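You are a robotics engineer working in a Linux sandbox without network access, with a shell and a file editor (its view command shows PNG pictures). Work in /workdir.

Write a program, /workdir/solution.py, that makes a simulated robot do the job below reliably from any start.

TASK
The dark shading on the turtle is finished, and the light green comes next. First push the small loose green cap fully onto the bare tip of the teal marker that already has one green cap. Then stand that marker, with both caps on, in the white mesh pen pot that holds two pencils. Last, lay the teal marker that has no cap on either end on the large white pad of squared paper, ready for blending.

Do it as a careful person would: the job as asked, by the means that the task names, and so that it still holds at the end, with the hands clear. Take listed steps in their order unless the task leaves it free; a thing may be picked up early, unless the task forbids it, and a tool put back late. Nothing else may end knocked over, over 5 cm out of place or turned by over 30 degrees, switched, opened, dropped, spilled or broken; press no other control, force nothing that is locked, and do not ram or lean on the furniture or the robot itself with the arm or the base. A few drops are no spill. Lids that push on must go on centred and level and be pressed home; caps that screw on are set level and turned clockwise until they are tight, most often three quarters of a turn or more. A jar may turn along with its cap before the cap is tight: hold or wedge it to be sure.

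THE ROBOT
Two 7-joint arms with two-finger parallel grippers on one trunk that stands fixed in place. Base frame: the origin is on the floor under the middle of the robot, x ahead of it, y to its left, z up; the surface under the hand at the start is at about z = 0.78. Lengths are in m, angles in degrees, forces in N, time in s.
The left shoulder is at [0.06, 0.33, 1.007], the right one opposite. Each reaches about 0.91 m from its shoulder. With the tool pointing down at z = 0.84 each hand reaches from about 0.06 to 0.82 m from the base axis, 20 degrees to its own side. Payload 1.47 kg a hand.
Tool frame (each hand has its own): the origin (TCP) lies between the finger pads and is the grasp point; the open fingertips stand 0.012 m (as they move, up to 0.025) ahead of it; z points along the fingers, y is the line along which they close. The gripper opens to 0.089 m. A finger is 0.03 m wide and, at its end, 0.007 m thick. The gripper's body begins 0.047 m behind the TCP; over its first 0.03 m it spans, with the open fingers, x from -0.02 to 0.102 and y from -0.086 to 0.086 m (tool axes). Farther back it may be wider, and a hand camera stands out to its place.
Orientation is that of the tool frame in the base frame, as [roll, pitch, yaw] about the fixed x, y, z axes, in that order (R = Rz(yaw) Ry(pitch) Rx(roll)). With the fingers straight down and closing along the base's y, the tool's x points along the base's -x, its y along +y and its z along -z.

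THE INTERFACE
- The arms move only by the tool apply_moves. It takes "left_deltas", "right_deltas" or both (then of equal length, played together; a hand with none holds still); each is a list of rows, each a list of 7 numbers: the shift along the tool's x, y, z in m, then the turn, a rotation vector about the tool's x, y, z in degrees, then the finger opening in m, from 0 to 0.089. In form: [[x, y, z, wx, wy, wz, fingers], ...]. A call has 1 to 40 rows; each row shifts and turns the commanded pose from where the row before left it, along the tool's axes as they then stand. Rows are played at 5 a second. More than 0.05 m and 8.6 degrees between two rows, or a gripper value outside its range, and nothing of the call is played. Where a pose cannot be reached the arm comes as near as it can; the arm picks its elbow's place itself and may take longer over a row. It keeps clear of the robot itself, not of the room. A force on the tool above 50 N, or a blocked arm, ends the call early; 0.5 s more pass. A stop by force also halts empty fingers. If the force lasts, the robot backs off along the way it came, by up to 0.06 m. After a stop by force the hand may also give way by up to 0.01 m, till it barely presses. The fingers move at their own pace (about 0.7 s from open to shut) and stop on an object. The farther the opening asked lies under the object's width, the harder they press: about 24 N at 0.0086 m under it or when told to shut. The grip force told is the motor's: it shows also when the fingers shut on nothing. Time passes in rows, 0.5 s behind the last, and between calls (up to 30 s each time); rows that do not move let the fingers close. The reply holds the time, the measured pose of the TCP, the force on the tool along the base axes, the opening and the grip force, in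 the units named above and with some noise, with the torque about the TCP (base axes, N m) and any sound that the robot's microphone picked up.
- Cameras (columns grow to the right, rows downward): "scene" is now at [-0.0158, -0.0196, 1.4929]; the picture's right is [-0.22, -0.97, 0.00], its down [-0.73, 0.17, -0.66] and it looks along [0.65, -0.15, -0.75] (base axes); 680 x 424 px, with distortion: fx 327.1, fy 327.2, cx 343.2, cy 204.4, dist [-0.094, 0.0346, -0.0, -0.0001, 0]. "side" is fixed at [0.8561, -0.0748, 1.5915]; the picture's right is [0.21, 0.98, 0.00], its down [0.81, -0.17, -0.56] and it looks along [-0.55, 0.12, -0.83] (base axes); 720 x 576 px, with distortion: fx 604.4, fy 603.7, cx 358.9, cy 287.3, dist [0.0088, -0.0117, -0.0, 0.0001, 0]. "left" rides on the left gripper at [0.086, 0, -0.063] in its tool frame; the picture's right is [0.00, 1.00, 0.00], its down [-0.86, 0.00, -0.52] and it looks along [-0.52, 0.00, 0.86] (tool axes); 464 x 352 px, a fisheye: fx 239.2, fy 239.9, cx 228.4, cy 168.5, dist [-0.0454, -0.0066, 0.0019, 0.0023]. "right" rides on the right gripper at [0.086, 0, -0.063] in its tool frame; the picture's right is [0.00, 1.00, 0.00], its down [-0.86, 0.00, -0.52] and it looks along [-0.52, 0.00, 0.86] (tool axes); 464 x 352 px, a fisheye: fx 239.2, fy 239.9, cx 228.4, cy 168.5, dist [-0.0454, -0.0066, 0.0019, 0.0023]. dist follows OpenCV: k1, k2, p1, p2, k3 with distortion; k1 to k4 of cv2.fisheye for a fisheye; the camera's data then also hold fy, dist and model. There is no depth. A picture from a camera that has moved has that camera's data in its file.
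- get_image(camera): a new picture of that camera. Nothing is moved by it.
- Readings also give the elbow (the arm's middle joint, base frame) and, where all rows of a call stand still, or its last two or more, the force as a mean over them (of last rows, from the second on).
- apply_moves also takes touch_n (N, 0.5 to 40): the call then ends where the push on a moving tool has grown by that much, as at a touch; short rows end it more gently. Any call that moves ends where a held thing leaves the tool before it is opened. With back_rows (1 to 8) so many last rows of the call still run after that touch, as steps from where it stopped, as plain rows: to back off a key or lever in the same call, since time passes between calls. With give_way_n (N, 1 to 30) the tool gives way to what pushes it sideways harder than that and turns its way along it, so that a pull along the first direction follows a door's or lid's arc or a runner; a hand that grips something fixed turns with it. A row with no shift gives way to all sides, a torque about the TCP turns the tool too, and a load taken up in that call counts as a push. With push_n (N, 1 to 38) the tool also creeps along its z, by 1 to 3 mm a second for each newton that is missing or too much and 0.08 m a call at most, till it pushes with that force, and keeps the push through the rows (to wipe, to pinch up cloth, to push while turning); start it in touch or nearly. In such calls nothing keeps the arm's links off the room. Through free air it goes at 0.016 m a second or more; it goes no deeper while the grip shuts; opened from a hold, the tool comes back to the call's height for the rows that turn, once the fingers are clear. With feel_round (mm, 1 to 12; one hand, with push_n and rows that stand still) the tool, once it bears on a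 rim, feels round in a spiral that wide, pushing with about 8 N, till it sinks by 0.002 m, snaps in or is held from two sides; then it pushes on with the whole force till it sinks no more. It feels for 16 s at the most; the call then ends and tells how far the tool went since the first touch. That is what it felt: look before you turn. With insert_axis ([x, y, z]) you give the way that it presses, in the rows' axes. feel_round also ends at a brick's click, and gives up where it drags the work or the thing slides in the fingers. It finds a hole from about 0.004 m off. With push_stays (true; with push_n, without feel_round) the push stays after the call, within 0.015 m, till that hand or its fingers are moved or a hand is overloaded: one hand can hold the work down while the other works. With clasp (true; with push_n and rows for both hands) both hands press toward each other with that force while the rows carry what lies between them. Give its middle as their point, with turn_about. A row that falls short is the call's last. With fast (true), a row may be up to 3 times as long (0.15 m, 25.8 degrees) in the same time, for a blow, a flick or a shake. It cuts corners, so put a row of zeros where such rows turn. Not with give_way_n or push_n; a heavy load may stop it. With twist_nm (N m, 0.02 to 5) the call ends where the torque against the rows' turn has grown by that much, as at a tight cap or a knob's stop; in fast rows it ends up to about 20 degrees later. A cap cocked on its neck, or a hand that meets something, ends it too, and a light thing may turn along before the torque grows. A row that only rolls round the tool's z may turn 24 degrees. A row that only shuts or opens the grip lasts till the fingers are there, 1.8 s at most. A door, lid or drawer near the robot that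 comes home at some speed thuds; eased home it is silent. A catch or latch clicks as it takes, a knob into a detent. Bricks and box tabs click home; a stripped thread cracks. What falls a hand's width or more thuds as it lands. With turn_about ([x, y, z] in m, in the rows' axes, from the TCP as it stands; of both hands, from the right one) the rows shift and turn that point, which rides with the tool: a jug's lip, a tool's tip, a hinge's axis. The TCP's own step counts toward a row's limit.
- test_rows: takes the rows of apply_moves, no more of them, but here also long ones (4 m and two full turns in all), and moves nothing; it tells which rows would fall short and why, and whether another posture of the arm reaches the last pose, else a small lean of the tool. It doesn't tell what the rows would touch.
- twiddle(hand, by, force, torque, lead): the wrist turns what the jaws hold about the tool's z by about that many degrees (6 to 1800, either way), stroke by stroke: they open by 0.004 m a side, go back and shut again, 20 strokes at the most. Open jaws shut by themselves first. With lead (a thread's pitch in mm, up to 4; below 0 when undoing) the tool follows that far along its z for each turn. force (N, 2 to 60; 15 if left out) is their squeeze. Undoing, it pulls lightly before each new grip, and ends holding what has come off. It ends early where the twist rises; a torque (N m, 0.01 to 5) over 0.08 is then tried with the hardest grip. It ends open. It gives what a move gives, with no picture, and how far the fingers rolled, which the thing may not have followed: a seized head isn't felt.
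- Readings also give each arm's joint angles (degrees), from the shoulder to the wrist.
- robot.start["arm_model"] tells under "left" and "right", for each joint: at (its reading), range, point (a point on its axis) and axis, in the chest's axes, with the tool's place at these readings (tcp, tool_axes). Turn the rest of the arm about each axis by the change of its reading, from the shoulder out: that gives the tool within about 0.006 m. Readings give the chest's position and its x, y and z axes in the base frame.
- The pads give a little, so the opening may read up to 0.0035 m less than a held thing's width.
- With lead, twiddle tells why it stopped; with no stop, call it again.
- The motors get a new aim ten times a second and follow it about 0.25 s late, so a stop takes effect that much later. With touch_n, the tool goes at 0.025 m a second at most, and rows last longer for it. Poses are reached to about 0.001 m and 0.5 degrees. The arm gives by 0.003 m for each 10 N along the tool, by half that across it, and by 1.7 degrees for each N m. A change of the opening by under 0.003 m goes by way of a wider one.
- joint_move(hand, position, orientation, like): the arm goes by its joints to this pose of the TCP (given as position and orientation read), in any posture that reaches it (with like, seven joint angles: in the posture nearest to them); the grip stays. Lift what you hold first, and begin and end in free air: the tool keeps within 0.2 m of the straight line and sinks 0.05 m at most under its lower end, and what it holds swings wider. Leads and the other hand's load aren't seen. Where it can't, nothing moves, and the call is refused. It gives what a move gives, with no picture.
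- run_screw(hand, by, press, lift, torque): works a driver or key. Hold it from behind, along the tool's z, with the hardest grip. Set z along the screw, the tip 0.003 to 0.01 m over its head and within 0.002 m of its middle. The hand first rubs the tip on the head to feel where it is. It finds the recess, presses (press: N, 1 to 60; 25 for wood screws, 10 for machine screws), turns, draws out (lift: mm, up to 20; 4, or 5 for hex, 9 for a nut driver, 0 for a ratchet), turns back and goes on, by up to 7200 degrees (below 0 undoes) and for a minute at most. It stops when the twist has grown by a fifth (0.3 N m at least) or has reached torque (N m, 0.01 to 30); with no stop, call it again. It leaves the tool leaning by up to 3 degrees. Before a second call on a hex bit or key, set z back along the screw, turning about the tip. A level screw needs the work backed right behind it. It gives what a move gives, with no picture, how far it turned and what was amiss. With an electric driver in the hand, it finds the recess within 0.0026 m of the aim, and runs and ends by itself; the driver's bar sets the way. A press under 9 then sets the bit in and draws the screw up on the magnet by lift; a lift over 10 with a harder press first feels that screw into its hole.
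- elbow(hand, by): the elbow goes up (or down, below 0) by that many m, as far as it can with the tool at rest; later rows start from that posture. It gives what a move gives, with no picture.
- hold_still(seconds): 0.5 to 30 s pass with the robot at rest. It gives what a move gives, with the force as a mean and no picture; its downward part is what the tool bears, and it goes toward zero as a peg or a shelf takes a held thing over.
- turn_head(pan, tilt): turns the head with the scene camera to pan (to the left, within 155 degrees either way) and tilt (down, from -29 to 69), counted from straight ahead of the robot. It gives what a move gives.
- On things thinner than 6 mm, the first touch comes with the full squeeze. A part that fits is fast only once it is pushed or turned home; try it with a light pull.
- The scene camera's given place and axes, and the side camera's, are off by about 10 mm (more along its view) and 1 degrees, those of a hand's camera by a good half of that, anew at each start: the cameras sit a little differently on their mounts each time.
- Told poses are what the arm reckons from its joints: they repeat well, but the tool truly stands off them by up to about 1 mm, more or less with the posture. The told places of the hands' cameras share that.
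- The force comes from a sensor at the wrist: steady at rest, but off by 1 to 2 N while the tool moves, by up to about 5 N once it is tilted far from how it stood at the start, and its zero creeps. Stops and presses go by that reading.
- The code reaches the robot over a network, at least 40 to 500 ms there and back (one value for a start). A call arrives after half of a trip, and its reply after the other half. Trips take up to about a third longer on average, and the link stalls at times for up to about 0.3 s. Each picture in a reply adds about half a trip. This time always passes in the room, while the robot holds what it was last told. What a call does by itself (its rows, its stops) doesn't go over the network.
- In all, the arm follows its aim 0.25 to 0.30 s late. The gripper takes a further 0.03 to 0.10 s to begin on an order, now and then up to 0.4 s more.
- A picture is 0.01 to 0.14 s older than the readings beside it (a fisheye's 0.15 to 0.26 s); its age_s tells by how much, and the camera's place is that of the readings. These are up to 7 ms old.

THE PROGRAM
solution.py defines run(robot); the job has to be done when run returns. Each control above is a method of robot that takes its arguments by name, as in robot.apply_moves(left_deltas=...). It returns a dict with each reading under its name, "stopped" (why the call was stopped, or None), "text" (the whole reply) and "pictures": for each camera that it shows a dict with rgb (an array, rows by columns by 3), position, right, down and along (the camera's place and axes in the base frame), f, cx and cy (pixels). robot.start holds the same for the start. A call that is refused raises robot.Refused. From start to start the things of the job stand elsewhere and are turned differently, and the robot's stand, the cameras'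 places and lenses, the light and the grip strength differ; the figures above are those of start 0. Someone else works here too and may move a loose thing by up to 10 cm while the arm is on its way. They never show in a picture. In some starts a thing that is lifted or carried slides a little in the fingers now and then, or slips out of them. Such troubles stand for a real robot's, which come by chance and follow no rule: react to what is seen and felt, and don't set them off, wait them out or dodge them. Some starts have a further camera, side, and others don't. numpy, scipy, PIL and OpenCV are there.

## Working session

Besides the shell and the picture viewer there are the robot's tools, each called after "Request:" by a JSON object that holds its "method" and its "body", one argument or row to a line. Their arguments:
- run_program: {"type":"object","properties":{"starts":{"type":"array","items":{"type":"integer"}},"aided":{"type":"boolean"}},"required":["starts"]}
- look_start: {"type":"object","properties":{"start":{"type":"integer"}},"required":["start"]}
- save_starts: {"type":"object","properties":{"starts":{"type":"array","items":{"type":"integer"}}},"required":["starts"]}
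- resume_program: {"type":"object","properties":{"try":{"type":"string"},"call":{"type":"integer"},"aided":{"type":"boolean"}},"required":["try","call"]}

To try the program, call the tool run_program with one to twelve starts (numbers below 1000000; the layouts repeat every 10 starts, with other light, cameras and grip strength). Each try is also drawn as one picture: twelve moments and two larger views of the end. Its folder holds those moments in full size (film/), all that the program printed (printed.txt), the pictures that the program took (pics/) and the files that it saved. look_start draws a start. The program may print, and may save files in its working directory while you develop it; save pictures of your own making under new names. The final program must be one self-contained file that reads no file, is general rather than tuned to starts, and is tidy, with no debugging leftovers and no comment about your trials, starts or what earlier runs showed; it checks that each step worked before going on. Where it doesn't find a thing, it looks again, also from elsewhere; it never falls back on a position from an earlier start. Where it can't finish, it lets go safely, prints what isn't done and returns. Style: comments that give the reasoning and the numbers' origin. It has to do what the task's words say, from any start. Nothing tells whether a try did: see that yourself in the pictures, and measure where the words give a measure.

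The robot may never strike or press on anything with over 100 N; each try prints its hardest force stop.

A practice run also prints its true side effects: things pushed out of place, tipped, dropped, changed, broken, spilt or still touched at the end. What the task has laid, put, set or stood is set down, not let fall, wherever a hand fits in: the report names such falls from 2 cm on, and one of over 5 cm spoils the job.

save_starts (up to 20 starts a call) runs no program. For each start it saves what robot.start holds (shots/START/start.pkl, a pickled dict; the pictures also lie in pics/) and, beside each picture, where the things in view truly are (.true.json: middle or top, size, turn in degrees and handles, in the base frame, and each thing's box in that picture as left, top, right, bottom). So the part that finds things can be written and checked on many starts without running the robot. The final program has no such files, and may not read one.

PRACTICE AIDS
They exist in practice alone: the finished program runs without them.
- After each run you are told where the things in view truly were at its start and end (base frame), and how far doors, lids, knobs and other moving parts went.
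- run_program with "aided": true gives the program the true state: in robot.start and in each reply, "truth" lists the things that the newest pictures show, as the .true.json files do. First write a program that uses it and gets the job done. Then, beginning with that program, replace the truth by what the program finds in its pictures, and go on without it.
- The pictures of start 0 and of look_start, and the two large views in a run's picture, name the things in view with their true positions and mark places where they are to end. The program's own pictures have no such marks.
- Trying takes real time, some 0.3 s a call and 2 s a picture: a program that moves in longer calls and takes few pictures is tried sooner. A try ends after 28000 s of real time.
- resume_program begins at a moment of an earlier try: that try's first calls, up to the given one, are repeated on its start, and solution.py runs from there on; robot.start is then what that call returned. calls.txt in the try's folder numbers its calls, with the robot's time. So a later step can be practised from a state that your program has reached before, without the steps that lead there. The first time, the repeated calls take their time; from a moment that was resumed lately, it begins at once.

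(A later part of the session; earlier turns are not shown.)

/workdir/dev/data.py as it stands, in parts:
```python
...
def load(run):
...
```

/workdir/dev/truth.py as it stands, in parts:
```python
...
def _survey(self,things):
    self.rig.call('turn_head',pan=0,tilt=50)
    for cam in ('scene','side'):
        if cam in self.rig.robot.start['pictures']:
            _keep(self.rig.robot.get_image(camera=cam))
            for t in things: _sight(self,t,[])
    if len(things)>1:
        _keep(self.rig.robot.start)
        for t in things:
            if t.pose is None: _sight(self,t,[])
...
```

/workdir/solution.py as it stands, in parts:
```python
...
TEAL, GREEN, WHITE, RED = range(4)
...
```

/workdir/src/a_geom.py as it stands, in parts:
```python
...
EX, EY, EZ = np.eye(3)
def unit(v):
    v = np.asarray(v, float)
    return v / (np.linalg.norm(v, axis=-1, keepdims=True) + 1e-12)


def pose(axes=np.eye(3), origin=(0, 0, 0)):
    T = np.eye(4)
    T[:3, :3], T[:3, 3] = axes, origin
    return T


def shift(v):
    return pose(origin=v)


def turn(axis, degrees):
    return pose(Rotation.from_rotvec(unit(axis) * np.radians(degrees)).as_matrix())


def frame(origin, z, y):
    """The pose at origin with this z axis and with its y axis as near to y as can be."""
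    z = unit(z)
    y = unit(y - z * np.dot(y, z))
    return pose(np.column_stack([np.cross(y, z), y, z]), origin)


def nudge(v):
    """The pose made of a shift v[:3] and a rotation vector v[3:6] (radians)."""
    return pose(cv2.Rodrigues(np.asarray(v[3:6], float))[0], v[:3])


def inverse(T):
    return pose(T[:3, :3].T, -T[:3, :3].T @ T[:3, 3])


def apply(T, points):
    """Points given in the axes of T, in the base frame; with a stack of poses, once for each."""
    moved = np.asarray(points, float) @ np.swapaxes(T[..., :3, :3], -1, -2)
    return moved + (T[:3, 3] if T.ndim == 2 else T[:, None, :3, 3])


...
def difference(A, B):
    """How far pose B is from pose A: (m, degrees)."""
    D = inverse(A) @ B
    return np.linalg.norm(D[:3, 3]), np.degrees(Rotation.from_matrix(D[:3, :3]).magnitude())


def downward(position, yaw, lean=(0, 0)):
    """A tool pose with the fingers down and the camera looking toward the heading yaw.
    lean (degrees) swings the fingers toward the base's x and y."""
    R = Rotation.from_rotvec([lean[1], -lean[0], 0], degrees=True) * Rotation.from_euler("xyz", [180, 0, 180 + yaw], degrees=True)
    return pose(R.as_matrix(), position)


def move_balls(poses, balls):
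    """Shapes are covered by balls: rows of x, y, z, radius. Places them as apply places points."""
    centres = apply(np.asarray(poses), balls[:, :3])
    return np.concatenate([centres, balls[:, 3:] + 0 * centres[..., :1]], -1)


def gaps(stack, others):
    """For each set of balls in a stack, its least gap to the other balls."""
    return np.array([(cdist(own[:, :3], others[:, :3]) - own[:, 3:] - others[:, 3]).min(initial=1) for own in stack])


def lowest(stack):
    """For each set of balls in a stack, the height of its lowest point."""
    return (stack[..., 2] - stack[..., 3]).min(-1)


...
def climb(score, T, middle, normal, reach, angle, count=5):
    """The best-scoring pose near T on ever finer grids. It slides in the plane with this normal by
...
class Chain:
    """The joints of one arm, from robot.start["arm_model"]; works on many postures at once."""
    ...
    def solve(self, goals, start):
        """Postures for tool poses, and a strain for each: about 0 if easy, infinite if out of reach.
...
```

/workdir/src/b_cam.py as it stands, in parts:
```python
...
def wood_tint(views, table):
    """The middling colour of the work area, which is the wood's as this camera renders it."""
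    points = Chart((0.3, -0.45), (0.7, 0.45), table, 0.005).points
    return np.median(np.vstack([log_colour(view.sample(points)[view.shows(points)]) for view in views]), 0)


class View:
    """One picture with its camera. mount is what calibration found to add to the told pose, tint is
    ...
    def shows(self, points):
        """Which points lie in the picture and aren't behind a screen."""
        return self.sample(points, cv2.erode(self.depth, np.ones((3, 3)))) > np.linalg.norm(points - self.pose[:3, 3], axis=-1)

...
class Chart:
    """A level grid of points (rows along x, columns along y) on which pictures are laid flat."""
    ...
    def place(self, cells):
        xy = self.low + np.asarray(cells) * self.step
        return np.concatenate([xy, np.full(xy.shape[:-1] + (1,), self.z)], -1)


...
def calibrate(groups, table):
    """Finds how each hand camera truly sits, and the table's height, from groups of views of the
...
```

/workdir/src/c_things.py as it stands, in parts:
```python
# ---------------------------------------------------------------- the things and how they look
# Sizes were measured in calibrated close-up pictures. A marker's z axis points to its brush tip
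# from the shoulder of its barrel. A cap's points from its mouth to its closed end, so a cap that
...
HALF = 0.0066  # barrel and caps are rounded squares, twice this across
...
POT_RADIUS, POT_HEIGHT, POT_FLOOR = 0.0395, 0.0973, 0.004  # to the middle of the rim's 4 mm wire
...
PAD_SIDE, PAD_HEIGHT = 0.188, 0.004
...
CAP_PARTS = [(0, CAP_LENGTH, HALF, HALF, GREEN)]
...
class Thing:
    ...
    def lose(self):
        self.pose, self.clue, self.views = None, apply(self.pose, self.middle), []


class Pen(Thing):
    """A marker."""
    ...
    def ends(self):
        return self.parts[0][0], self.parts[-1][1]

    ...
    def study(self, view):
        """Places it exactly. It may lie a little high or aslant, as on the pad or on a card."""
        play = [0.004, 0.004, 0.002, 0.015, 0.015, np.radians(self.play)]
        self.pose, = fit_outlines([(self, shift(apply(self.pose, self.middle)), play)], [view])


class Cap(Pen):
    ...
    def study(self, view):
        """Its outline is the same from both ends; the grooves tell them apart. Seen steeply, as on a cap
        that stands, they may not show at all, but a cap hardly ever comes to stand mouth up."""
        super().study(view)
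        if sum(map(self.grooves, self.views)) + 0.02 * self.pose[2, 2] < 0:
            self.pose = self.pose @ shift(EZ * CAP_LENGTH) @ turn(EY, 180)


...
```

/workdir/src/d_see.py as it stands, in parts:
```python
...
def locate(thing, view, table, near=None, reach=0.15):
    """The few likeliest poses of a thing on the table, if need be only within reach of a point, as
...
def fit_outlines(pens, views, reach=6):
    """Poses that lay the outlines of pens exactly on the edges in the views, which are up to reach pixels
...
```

```bash
cd /workdir && cat > src/e_arm.py <<'E'


# ---------------------------------------------------------------- hands and their moves

FINGERTIP = 0.0255  # how far the ends of nearly shut fingers stand ahead of the TCP
# Finger openings: to travel and look, to come down round a pen with 10 mm to spare a side, and to let go of one.
OPEN, GAPE, AJAR = 0.06, 0.034, 0.025
EASY_POSTURE = [45, -15, -30, 110, -5, 70, -100]  # elbow up and a little outward
ROW_SHIFT, ROW_TURN = 0.035, 8  # brisk, yet under the limits of a row
CLUTTER = 0.025  # stamps and boxes are lower than this; they aren't looked for but passed over


class Mishap(Exception):
    """A step went wrong in a way that a fresh look and another go may mend."""


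def line(start, goal, step=ROW_SHIFT):
    """Poses one row apart from start (left out) to goal."""
    far, angle = difference(start, goal)
    count = int(max(far / step, angle / ROW_TURN)) + 1
    spin = Rotation.from_matrix(start[:3, :3].T @ goal[:3, :3]).as_rotvec()
    return [shift((goal - start)[:3, 3] * s) @ start @ nudge([0, 0, 0, *spin * s]) for s in np.arange(1, count + 1) / count]


def crowding(room):
    """A cost for passing near things: none from 0.025 m on, unbearable under 0.003 m."""
    return np.where(room < 0.003, np.inf, 4 * np.maximum(0, 1 - room / 0.025) ** 2)


def gripper_balls(opening):
    """Balls that cover a gripper, its camera and its wrist, in the tool's axes."""
    balls = [(0.09, 0, -0.075, 0.033), (0.06, 0, -0.105, 0.025), (0, 0, -0.18, 0.05), (0, 0, -0.24, 0.055)]
    for side in (1, -1):
        y = side * opening / 2
        balls += [(x, y + side * 0.004, z, 0.0045) for x in (-0.011, 0, 0.011) for z in (0.021, 0.011, 0)]
        balls += [(0, y + side * 0.008, -0.014, 0.016), (0, y + side * 0.02, -0.034, 0.018),
                  (0, y * 0.7 + side * 0.032, -0.058, 0.02), (0, side * 0.022, -0.098, 0.042), (0, side * 0.015, -0.135, 0.045)]
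    return np.array(balls)


def gripper_screens(T, width):
    """Boxes round the body, the fingers and their links of a gripper at pose T, for View."""
    screens = [(T, (-0.042, -0.05, -0.35), (0.042, 0.05, -0.048))]
    for side in (1, -1):
        y = side * width / 2
        screens += [(T, (-0.015, y, -0.014), (0.015, y + side * 0.012, FINGERTIP)),
                    (T, (-0.019, y + side * 0.004, -0.04), (0.019, y + side * 0.03, -0.014)),
                    (T, (-0.019, side * 0.006, -0.08), (0.019, y + side * 0.045, -0.035))]
    return screens


class Hand:
    """One arm with its gripper and its camera."""

    def __init__(self, name, start):
        self.name, self.side = name, 1 if name == "left" else -1
        self.chain = Chain(start["arm_model"][name], pose(np.transpose(start["chest axes"]), start["chest position"]))
        self.opening = OPEN  # as last asked for
        self.mount, self.tint = np.eye(4), None  # of its camera
        self.load, self.hold = None, None  # the thing held, and its pose in the tool's axes
        self.tangled = True  # while its posture may be one that Chain doesn't expect
        # Beside the head camera's view of the table, above everything on it, and with the wrist mid-range.
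        self.rest = downward([0.30, self.side * 0.58, 1.05], self.side * 70)
        self.read(start)

    def read(self, reply):
        angles = Rotation.from_euler("xyz", reply[self.name + "_orientation"], degrees=True)
        self.pose = pose(angles.as_matrix(), reply[self.name + "_position"])
        self.joints = np.array(reply[self.name + "_joint angles"])
        self.width = reply[self.name + "_gripper_width"]
        if self.load:
            self.load.pose = self.pose @ self.hold

    def own_balls(self):
        """Balls that cover the gripper and its load, in the tool's axes."""
        if not self.load:
            return gripper_balls(self.opening)
        return np.vstack([gripper_balls(2 * HALF), move_balls(self.hold, self.load.own_balls())])

    def balls(self, poses):
        """The same at each of these poses, with the forearm; two forearms can't come nearer than 0.13 m."""
        points = self.chain.forward(np.radians(self.chain.solve(poses, self.joints)[0]))[1]
        forearm = np.insert(np.linspace(points[:, 3], points[:, 5], 7, axis=1), 3, 0.065, 2)
        return np.concatenate([move_balls(poses, self.own_balls()), forearm], 1)

    def strain(self, poses):
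        return self.chain.solve(poses, self.joints)[1]


class Rig:
    """The robot: keeps its readings, moves its hands round the known things, takes pictures."""

    def __init__(self, robot, things):
        self.robot, self.things = robot, things
        self.hands = [Hand(name, robot.start) for name in ("left", "right")]
        self.table = 0.78  # as told; calibration measures it
        self.heard = ""
        self.mishaps = 0  # since a step last worked

    def other(self, hand):
        return self.hands[1 - self.hands.index(hand)]

    def hand_with(self, thing):
        return next((hand for hand in self.hands if hand.load is thing), None)

    def call(self, control, **arguments):
        try:
            reply = getattr(self.robot, control)(**arguments)
        except self.robot.Refused as refusal:
            raise Mishap(f"{control} was refused: {refusal}")
        self.heard += str(reply.get("heard", ""))
        for hand in self.hands:
            hand.read(reply)
        # Fingers that were told to shut come together when what they held is gone.
        lost = [hand for hand in self.hands if hand.load and hand.width < HALF]
        names = " and ".join(hand.load.name for hand in lost)
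        for hand in lost:
            hand.load.lose()
            hand.load = None
        if lost:
            raise Mishap(f"{names} slipped out of the fingers")
        return reply

    def look(self, hand, loads=False):
        """A view from the hand's camera. Held things count as screens, unless they are what is looked at."""
        screens = []
        for each in self.hands:
            screens += gripper_screens(each.pose, each.width)
            if each.load and not loads:
                low, high = each.load.ends
                screens.append((each.load.pose, (-0.01, -0.01, low - 0.004), (0.01, 0.01, high + 0.004)))
        return View(self.robot.get_image(camera=hand.name)["pictures"][hand.name], hand.mount, hand.tint, screens)

    def play(self, paths, step=ROW_SHIFT, **options):
        """Takes hands through lists of poses, together. Tells whether that was stopped on the way."""
        rows = {}
        for hand, path in paths.items():
            poses = [hand.pose]
            for goal in path:
                poses += line(poses[-1], goal, step) if not np.allclose(poses[-1], goal) else []
            moves = [inverse(A) @ B for A, B in zip(poses, poses[1:])]
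            rows[hand] = [[*D[:3, 3], *Rotation.from_matrix(D[:3, :3]).as_rotvec(degrees=True)] for D in moves]
        # Two still rows outlast the arm's lag and a picture's age.
        count = max(map(len, rows.values())) + 2
        for first in range(0, count, 40):
            deltas = {hand.name + "_deltas": [[*map(float, row), hand.opening] for row in (own + [[0] * 6] * count)[first:min(first + 40, count)]]
                      for hand, own in rows.items()}
            if self.call("apply_moves", **deltas, **options)["stopped"]:
                return True
        return False

    def move(self, paths, step=ROW_SHIFT):
        """The same through free air, where each hand has to arrive."""
        stopped = self.play(paths, step)
        for hand, path in paths.items():
            far, angle = difference(hand.pose, path[-1])
            if stopped or far > 0.005 or angle > 3:
                hand.tangled = True
                raise Mishap(f"the {hand.name} hand didn't get where it should")

    def feel(self, hand, path, force):
        """Creeps along a path; tells whether the hand met something. Rows of 2 mm keep that gentle."""
        return self.play({hand: path}, step=0.002, touch_n=force)

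    def set_fingers(self, hand, opening):
        hand.opening = opening
        self.call("apply_moves", **{hand.name + "_deltas": [[0] * 6 + [opening]] * 3})

    def obstacles(self, *but):
        """The balls of the things that stand or lie on the table."""
        known = [thing for thing in self.things if thing.pose is not None and not self.hand_with(thing) and thing not in but]
        return np.vstack([np.zeros((0, 4))] + [thing.balls() for thing in known])

    def effort(self, hand, poses):
        """The cost of each pose to the arm. The pose it has already is the cheapest, so that a fresh look
        doesn't overturn a plan. With each mishap the liking shifts at random, so no plan is tried for ever."""
        poses = np.asarray(poses)
        scale = np.array([1, 1, 1, 20])  # 0.02 m weigh as much as 15 degrees
        apart = np.linalg.norm((poses - hand.pose)[:, :3] * scale, axis=(1, 2))
        whim = np.sin(np.sum(poses[:, :3] * scale * np.random.default_rng(self.mishaps).normal(size=(3, 4)), axis=(1, 2)))
        return hand.strain(poses) + np.minimum(apart, 1) + 0.05 * apart + min(0.3 * self.mishaps, 1.5) * whim

    def route(self, hand, goal):
        """A path to goal, and by how much it comes too near to the things or the other arm."""
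        other, own = self.other(hand), hand.own_balls()
        others = np.vstack([self.obstacles(), other.balls([other.pose])[0]])

        def room(poses):
            stack = move_balls(poses, own)
            return np.minimum(gaps(stack, others), lowest(stack) - self.table - CLUTTER).min()

        # The tool's attitude follows the joints on their way, so that the wrist never winds past its end.
        joints, far = hand.chain.solve([goal], hand.joints)[0][0], difference(hand.pose, goal)[0]
        count = int(max(np.abs(joints - hand.joints).max() / 7, far / 0.03)) + 2
        swing = hand.chain.forward(np.radians(np.linspace(hand.joints, joints, count)))[0]
        tops = []
        for T in (hand.pose, goal):
            rises = np.arange(0, 0.4, 0.02)
            tops.append(T[2, 3] + rises[np.isfinite(hand.strain([shift(EZ * (rise + 0.02)) @ T for rise in rises]))].max(initial=0))
        wanted, options = min(0.025, room([hand.pose, goal]) - 0.002), []
        # A load goes as low as it safely can, so it hasn't far to fall; an empty hand that goes far stays high.
        for height in self.table + np.arange(0.2 if not hand.load and far > 0.1 else 0, 0.37, 0.04):
            A, B = [shift(EZ * max(0, min(height, top) - T[2, 3])) @ T for T, top in zip((hand.pose, goal), tops)]
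            across = [pose(T[:3, :3], at) for T, at in zip(swing, np.linspace(A[:3, 3], B[:3, 3], count))]
            path = line(hand.pose, A) + across[1:-1] + [B] + line(B, goal)
            options.append((max(wanted - room(path), 0), height, path))
        short, _, path = min(options, key=lambda option: option[:2])
        return path, short

    def go(self, hand, goal, spare=0.05):
        """Takes a hand to goal, after taking the other away if the arms would come nearer than spare."""
        path, short = self.route(hand, goal)
        other = self.other(hand)
        beside = gaps(hand.balls([hand.pose] + path), other.balls([other.pose])[0])
        if beside.min() < min(spare, beside[0] - 0.003):
            self.withdraw(other)
            path, short = self.route(hand, goal)
        if short > 0.015:
            raise Mishap(f"there is no clear way for the {hand.name} hand")
        self.move({hand: path})

    def withdraw(self, hand):
        """Takes a hand to its own side: to rest if it is empty, else to some free place low over the table."""
        goal = hand.rest
        if hand.load:
            poses = [downward([x, hand.side * 0.42, self.table + z], yaw)
                     for x, z, yaw in itertools.product((0.34, 0.42), np.arange(0.09, 0.34, 0.04), range(0, 360, 30))]
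            stack = move_balls(poses, hand.own_balls())
            room = np.minimum(gaps(stack, self.obstacles()) - 0.03, lowest(stack) - self.table - CLUTTER)
            goal = poses[np.argmin(self.effort(hand, poses) + crowding(room) + 5 * lowest(stack))]
        else:
            hand.opening = OPEN
        if difference(hand.pose, goal)[0] > 0.01:
            self.move({hand: self.route(hand, goal)[0]})

    def untangle(self, hand):
        """Lifts a hand and takes it to rest by its joints, which puts elbow and wrist as Chain expects."""
        # A move by the joints may sink by 0.05 m, and a load has to stay over the table and clear the pencils.
        goal = downward([0.38, hand.side * 0.45, hand.rest[2, 3] + 0.1], hand.side * 70) if hand.load else hand.rest
        self.play({hand: [shift(EZ * max(0, goal[2, 3] - hand.pose[2, 3])) @ hand.pose]})
        self.call("joint_move", hand=hand.name, position=goal[:3, 3].tolist(),
                  orientation=Rotation.from_matrix(goal[:3, :3]).as_euler("xyz", degrees=True).tolist(),
                  like=hand.chain.solve([goal], EASY_POSTURE)[0][0].tolist())
        hand.tangled = False
E
cat > src/f_find.py <<'E'


# ---------------------------------------------------------------- keeping track of the things

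class Missing(Mishap):
    """A thing wasn't found anywhere on the table."""


def centred(hold):
    """A pen's pose in the tool's axes once the flat pads have squared it up and centred it."""
    T = frame(hold[:3, 3] * [1, 0, 1], hold[:3, 2] * [1, 0, 1], EY)
    return max((T @ turn(EZ, roll) for roll in (0, 90, 180, 270)), key=lambda T: T[:3, 1] @ hold[:3, 1])


class Finder:
    """Finds the things with the robot's cameras. The head's camera places them only to about 0.03 m
    and gives clues; what counts is what a hand's camera sees from near by."""

    def __init__(self, rig):
        self.rig = rig
        self.viewpoints = []  # where a camera has stood in the present search

    def get_ready(self):
        """Takes first clues, and calibrates both hand cameras."""
        rig = self.rig
        rig.call("turn_head", pan=0, tilt=50)
        view = self.overview()
        for thing in rig.things:
            thing.clue = next(iter(self.likenesses(thing, view)), None)
        # Views of one stretch of table from places and angles far apart: (x, y, height, yaw, lean).
        spots = [(0.40, 0.40, 0.24, 60, (10, -15)), (0.42, 0.20, 0.24, 130, (20, 20)),
                 (0.56, 0.24, 0.22, 90, (-20, 10)), (0.52, 0.34, 0.22, 30, (-15, -10))]
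        # A good calibration has 400 or more patches that agree; with far fewer, other wood is tried.
        for back in (0, 0.05):
            groups = [[] for _ in rig.hands]
            for x, y, height, yaw, (forward, outward) in spots:
                goals = {hand: downward([x - back, hand.side * y, rig.table + height], hand.side * yaw, (forward, hand.side * outward))
                         for hand in rig.hands}
                rig.move({hand: rig.route(hand, goal)[0] for hand, goal in goals.items()})
                for hand, group in zip(rig.hands, groups):
                    group.append(rig.look(hand))
            mounts, table, agreed = calibrate(groups, rig.table)
            if agreed.min() > 100:
                break
        rig.table = table
        for hand, mount, group in zip(rig.hands, mounts, groups):
            hand.mount, hand.tint = mount, wood_tint(group, table)

    def overview(self):
        """The head camera's view, with the arms out of it."""
        for hand in self.rig.hands:
            self.rig.withdraw(hand)
        view = View(self.rig.robot.get_image(camera="scene")["pictures"]["scene"])
        view.tint = wood_tint([view], self.rig.table)
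        return view

    def likenesses(self, thing, view):
        """The places where a view has something like the thing, the likeliest first."""
        return [apply(T, thing.middle) for fit, _, T in locate(thing, view, self.rig.table) if fit > 0.5 * thing.sure][:4]

    def mistaken(self, pen, T, fit, view):
        """Whether what fits a pen at pose T is rather one of the other pens, or a part of it."""
        for rival in self.rig.things:
            if isinstance(rival, Pen) and rival is not pen and not self.rig.hand_with(rival):
                for other_fit, _, R in locate(rival, view, self.rig.table, apply(T, pen.middle), 0.08)[:1]:
                    overlap = gaps(move_balls([T], pen.own_balls()), move_balls(R, rival.own_balls()))[0] < -HALF
                    if overlap and other_fit / rival.sure > fit / pen.sure:
                        return True
        return False

    def sight(self, thing, view, near=None):
        """Looks for a thing in a view, near a point or else near where it was; tells whether it is there."""
        was = None if thing.pose is None else apply(thing.pose, thing.middle)
        for fit, support, T in locate(thing, view, self.rig.table, was if near is None else near):
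            if fit < 0.7 * thing.sure or fit + support < thing.sure:
                continue
            anew = was is None or np.linalg.norm(apply(T, thing.middle) - was) > 0.012
            if anew and isinstance(thing, Pen) and self.mistaken(thing, T, fit, view):
                continue
            thing.pose, thing.views = T, ([] if anew else thing.views[-2:]) + [view]
            thing.study(view)
            return True
        return False

    def find_again(self, thing, hand):
        """Checks from where a hand is that a thing hasn't gone; someone else works here too."""
        view = self.rig.look(hand)
        if not self.sight(thing, view):
            thing.lose()
        # The pot is the one tall thing that the hands work round, so any good view of it is used.
        for pot in self.rig.things:
            if isinstance(pot, Pot) and pot is not thing and pot.pose is not None and view.shows(apply(pot.pose, pot.middle)):
                self.sight(pot, view)
        return thing.pose is not None

    def look_over(self, point):
        """A view down on a point of the table from a side not yet tried, or None if no hand gets there."""
        rig, options = self.rig, []
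        target = np.array([*point[:2], rig.table])
        for hand in rig.hands:
            hand.opening = hand.opening if hand.load else OPEN
            outward = unit(target[:2] - hand.chain.points[0, :2])
            leans = np.repeat([0, 15, 30], 12)
            poses = np.array([downward(target, 30 * i, outward * lean) for i, lean in enumerate(leans)])
            # Hand and load stay above the pencils and a standing marker, which is 0.163 m high.
            poses[:, 2, 3] += rig.table + 0.185 - lowest(move_balls(poses, hand.own_balls()))
            # The middle of what the fingers leave of the picture is 18 degrees off the tool's z, seen from the camera's place.
            cameras, rays = apply(poses, [[0.086, 0, -0.063]])[:, 0], poses[:, :3, :3] @ unit([-0.325, 0, 1])
            distances = (rig.table - cameras[:, 2]) / rays[:, 2]
            moves = target - cameras - rays * distances[:, None]
            poses[:, :3, 3] += moves
            cost = rig.effort(hand, poses) + 15 * distances + 3 * bool(hand.load)
            for seen in self.viewpoints:
                cost += 3 * np.exp(-np.sum((cameras + moves - seen) ** 2, 1) / 0.08 ** 2)
            options.append((cost.min(), hand, poses[cost.argmin()]))
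        cost, hand, goal = min(options, key=lambda option: option[0])
        if np.isinf(cost):
            return None
        rig.go(hand, goal)
        view = rig.look(hand)
        self.viewpoints.append(view.pose[:3, 3])
        return view

    def clues(self, thing):
        """Places to look at: where it was, what the head's camera suggests, then all the table in reach."""
        if thing.clue is not None:
            yield thing.clue
        yield from self.likenesses(thing, self.overview())
        for i, x in enumerate((0.5, 0.3, 0.7)):
            yield from (np.array([x, y, self.rig.table]) for y in np.linspace(0.45, -0.45, 6) * (-1) ** i)

    def need(self, thing):
        """Searches for a thing unless its place is known."""
        if thing.pose is not None:
            return
        self.viewpoints = []
        for point in self.clues(thing):
            # What shows only at the edge of a picture, or not in all its details, is looked at again.
            for _ in range(3):
                view = self.look_over(point)
                if view is None or not self.sight(thing, view, point):
                    break
                looked_at, point = point, apply(thing.pose, thing.middle)
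                if np.linalg.norm((point - looked_at)[:2]) < 0.06 and thing.clear:
                    return
            if thing.pose is not None:
                return
        raise Missing(f"{thing.name} is nowhere to be seen")

    def check_holds(self, hands, cameras=None):
        """Measures how these hands hold their loads, which can slide and swivel between the pads."""
        views = [self.rig.look(hand, loads=True) for hand in cameras or hands]
        pads = [hand.pose @ shift(EZ * 0.015) for hand in hands]

        def score(pen, poses):
            return np.mean([pen.score(poses, view, alone=False) for view in views], 0)

        # The usual slides of a few mm and degrees are within the fit's reach; larger ones are searched for.
        for search in (False, True):
            for hand, axes in zip(hands, pads):
                pen = hand.load
                pen.pose = hand.pose @ centred(hand.hold)
                if search:
                    pivot = apply(inverse(pen.pose), axes[:3, 3])
                    pen.pose = climb(functools.partial(score, pen), pen.pose, pivot, axes[:3, 1], 0.016, 30, 13)[1]
            play = [0.003, 0.0007, 0.003, 0.005, 0.06, 0.005]
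            poses = fit_outlines([(hand.load, axes, play) for hand, axes in zip(hands, pads)], views, 8 if search else 25)
            if all(score(hand.load, T[None])[0] > 0.4 for hand, T in zip(hands, poses)):
                for hand, T in zip(hands, poses):
                    hand.load.pose, hand.hold = T, inverse(hand.pose) @ T
                return
        raise Mishap("the pictures don't show how the fingers hold their load")

    def stands_in(self, marker, pot):
        """Takes fresh looks into the pot for the capped end of a marker that stands on its floor."""
        top = Pen(marker.name, [(-0.025, 0, HALF, HALF, TEAL)] + CAP_PARTS)  # what shows above the rim

        def disc(step, z):
            points = Chart((-0.03, -0.03), (0.03, 0.03), z, step).points.reshape(-1, 3)
            return points[np.linalg.norm(points[:, :2], axis=1) < POT_RADIUS - HALF]

        stands = np.array([frame(foot, rim - foot, EY) for foot in disc(0.015, POT_FLOOR) for rim in disc(0.003, POT_HEIGHT)])
        pot.lose()
        self.need(pot)
        view = pot.views[-1]
        for _ in range(3):
            poses = pot.pose @ stands @ shift(-EZ * marker.ends[0])
            top.pose = poses[top.score(poses, view, alone=False).argmax()]
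            T, = fit_outlines([(top, top.pose, [0.003, 0.003, 0.002, 0.1, 0.1, 0.4])], [view])
            if top.score(T[None], view, alone=False)[0] > 0.5:
                marker.pose = T
                return True
            view = self.look_over(pot.pose[:3, 3]) or view
        return False

    def lies_on(self, marker, pad):
        """Takes a fresh look at the pad; tells whether both ends of the marker are over it."""
        pad.lose()
        self.need(pad)
        if not self.sight(marker, pad.views[-1]):
            marker.lose()
            self.need(marker)
        return np.abs(apply(inverse(pad.pose) @ marker.pose, np.outer(marker.ends, EZ))[:, :2]).max() < PAD_SIDE / 2
E
git -C /workdir status 2>/dev/null | head -1; mv src/f_job.py dev/f_job_old.py
```

```text
(no output)
```

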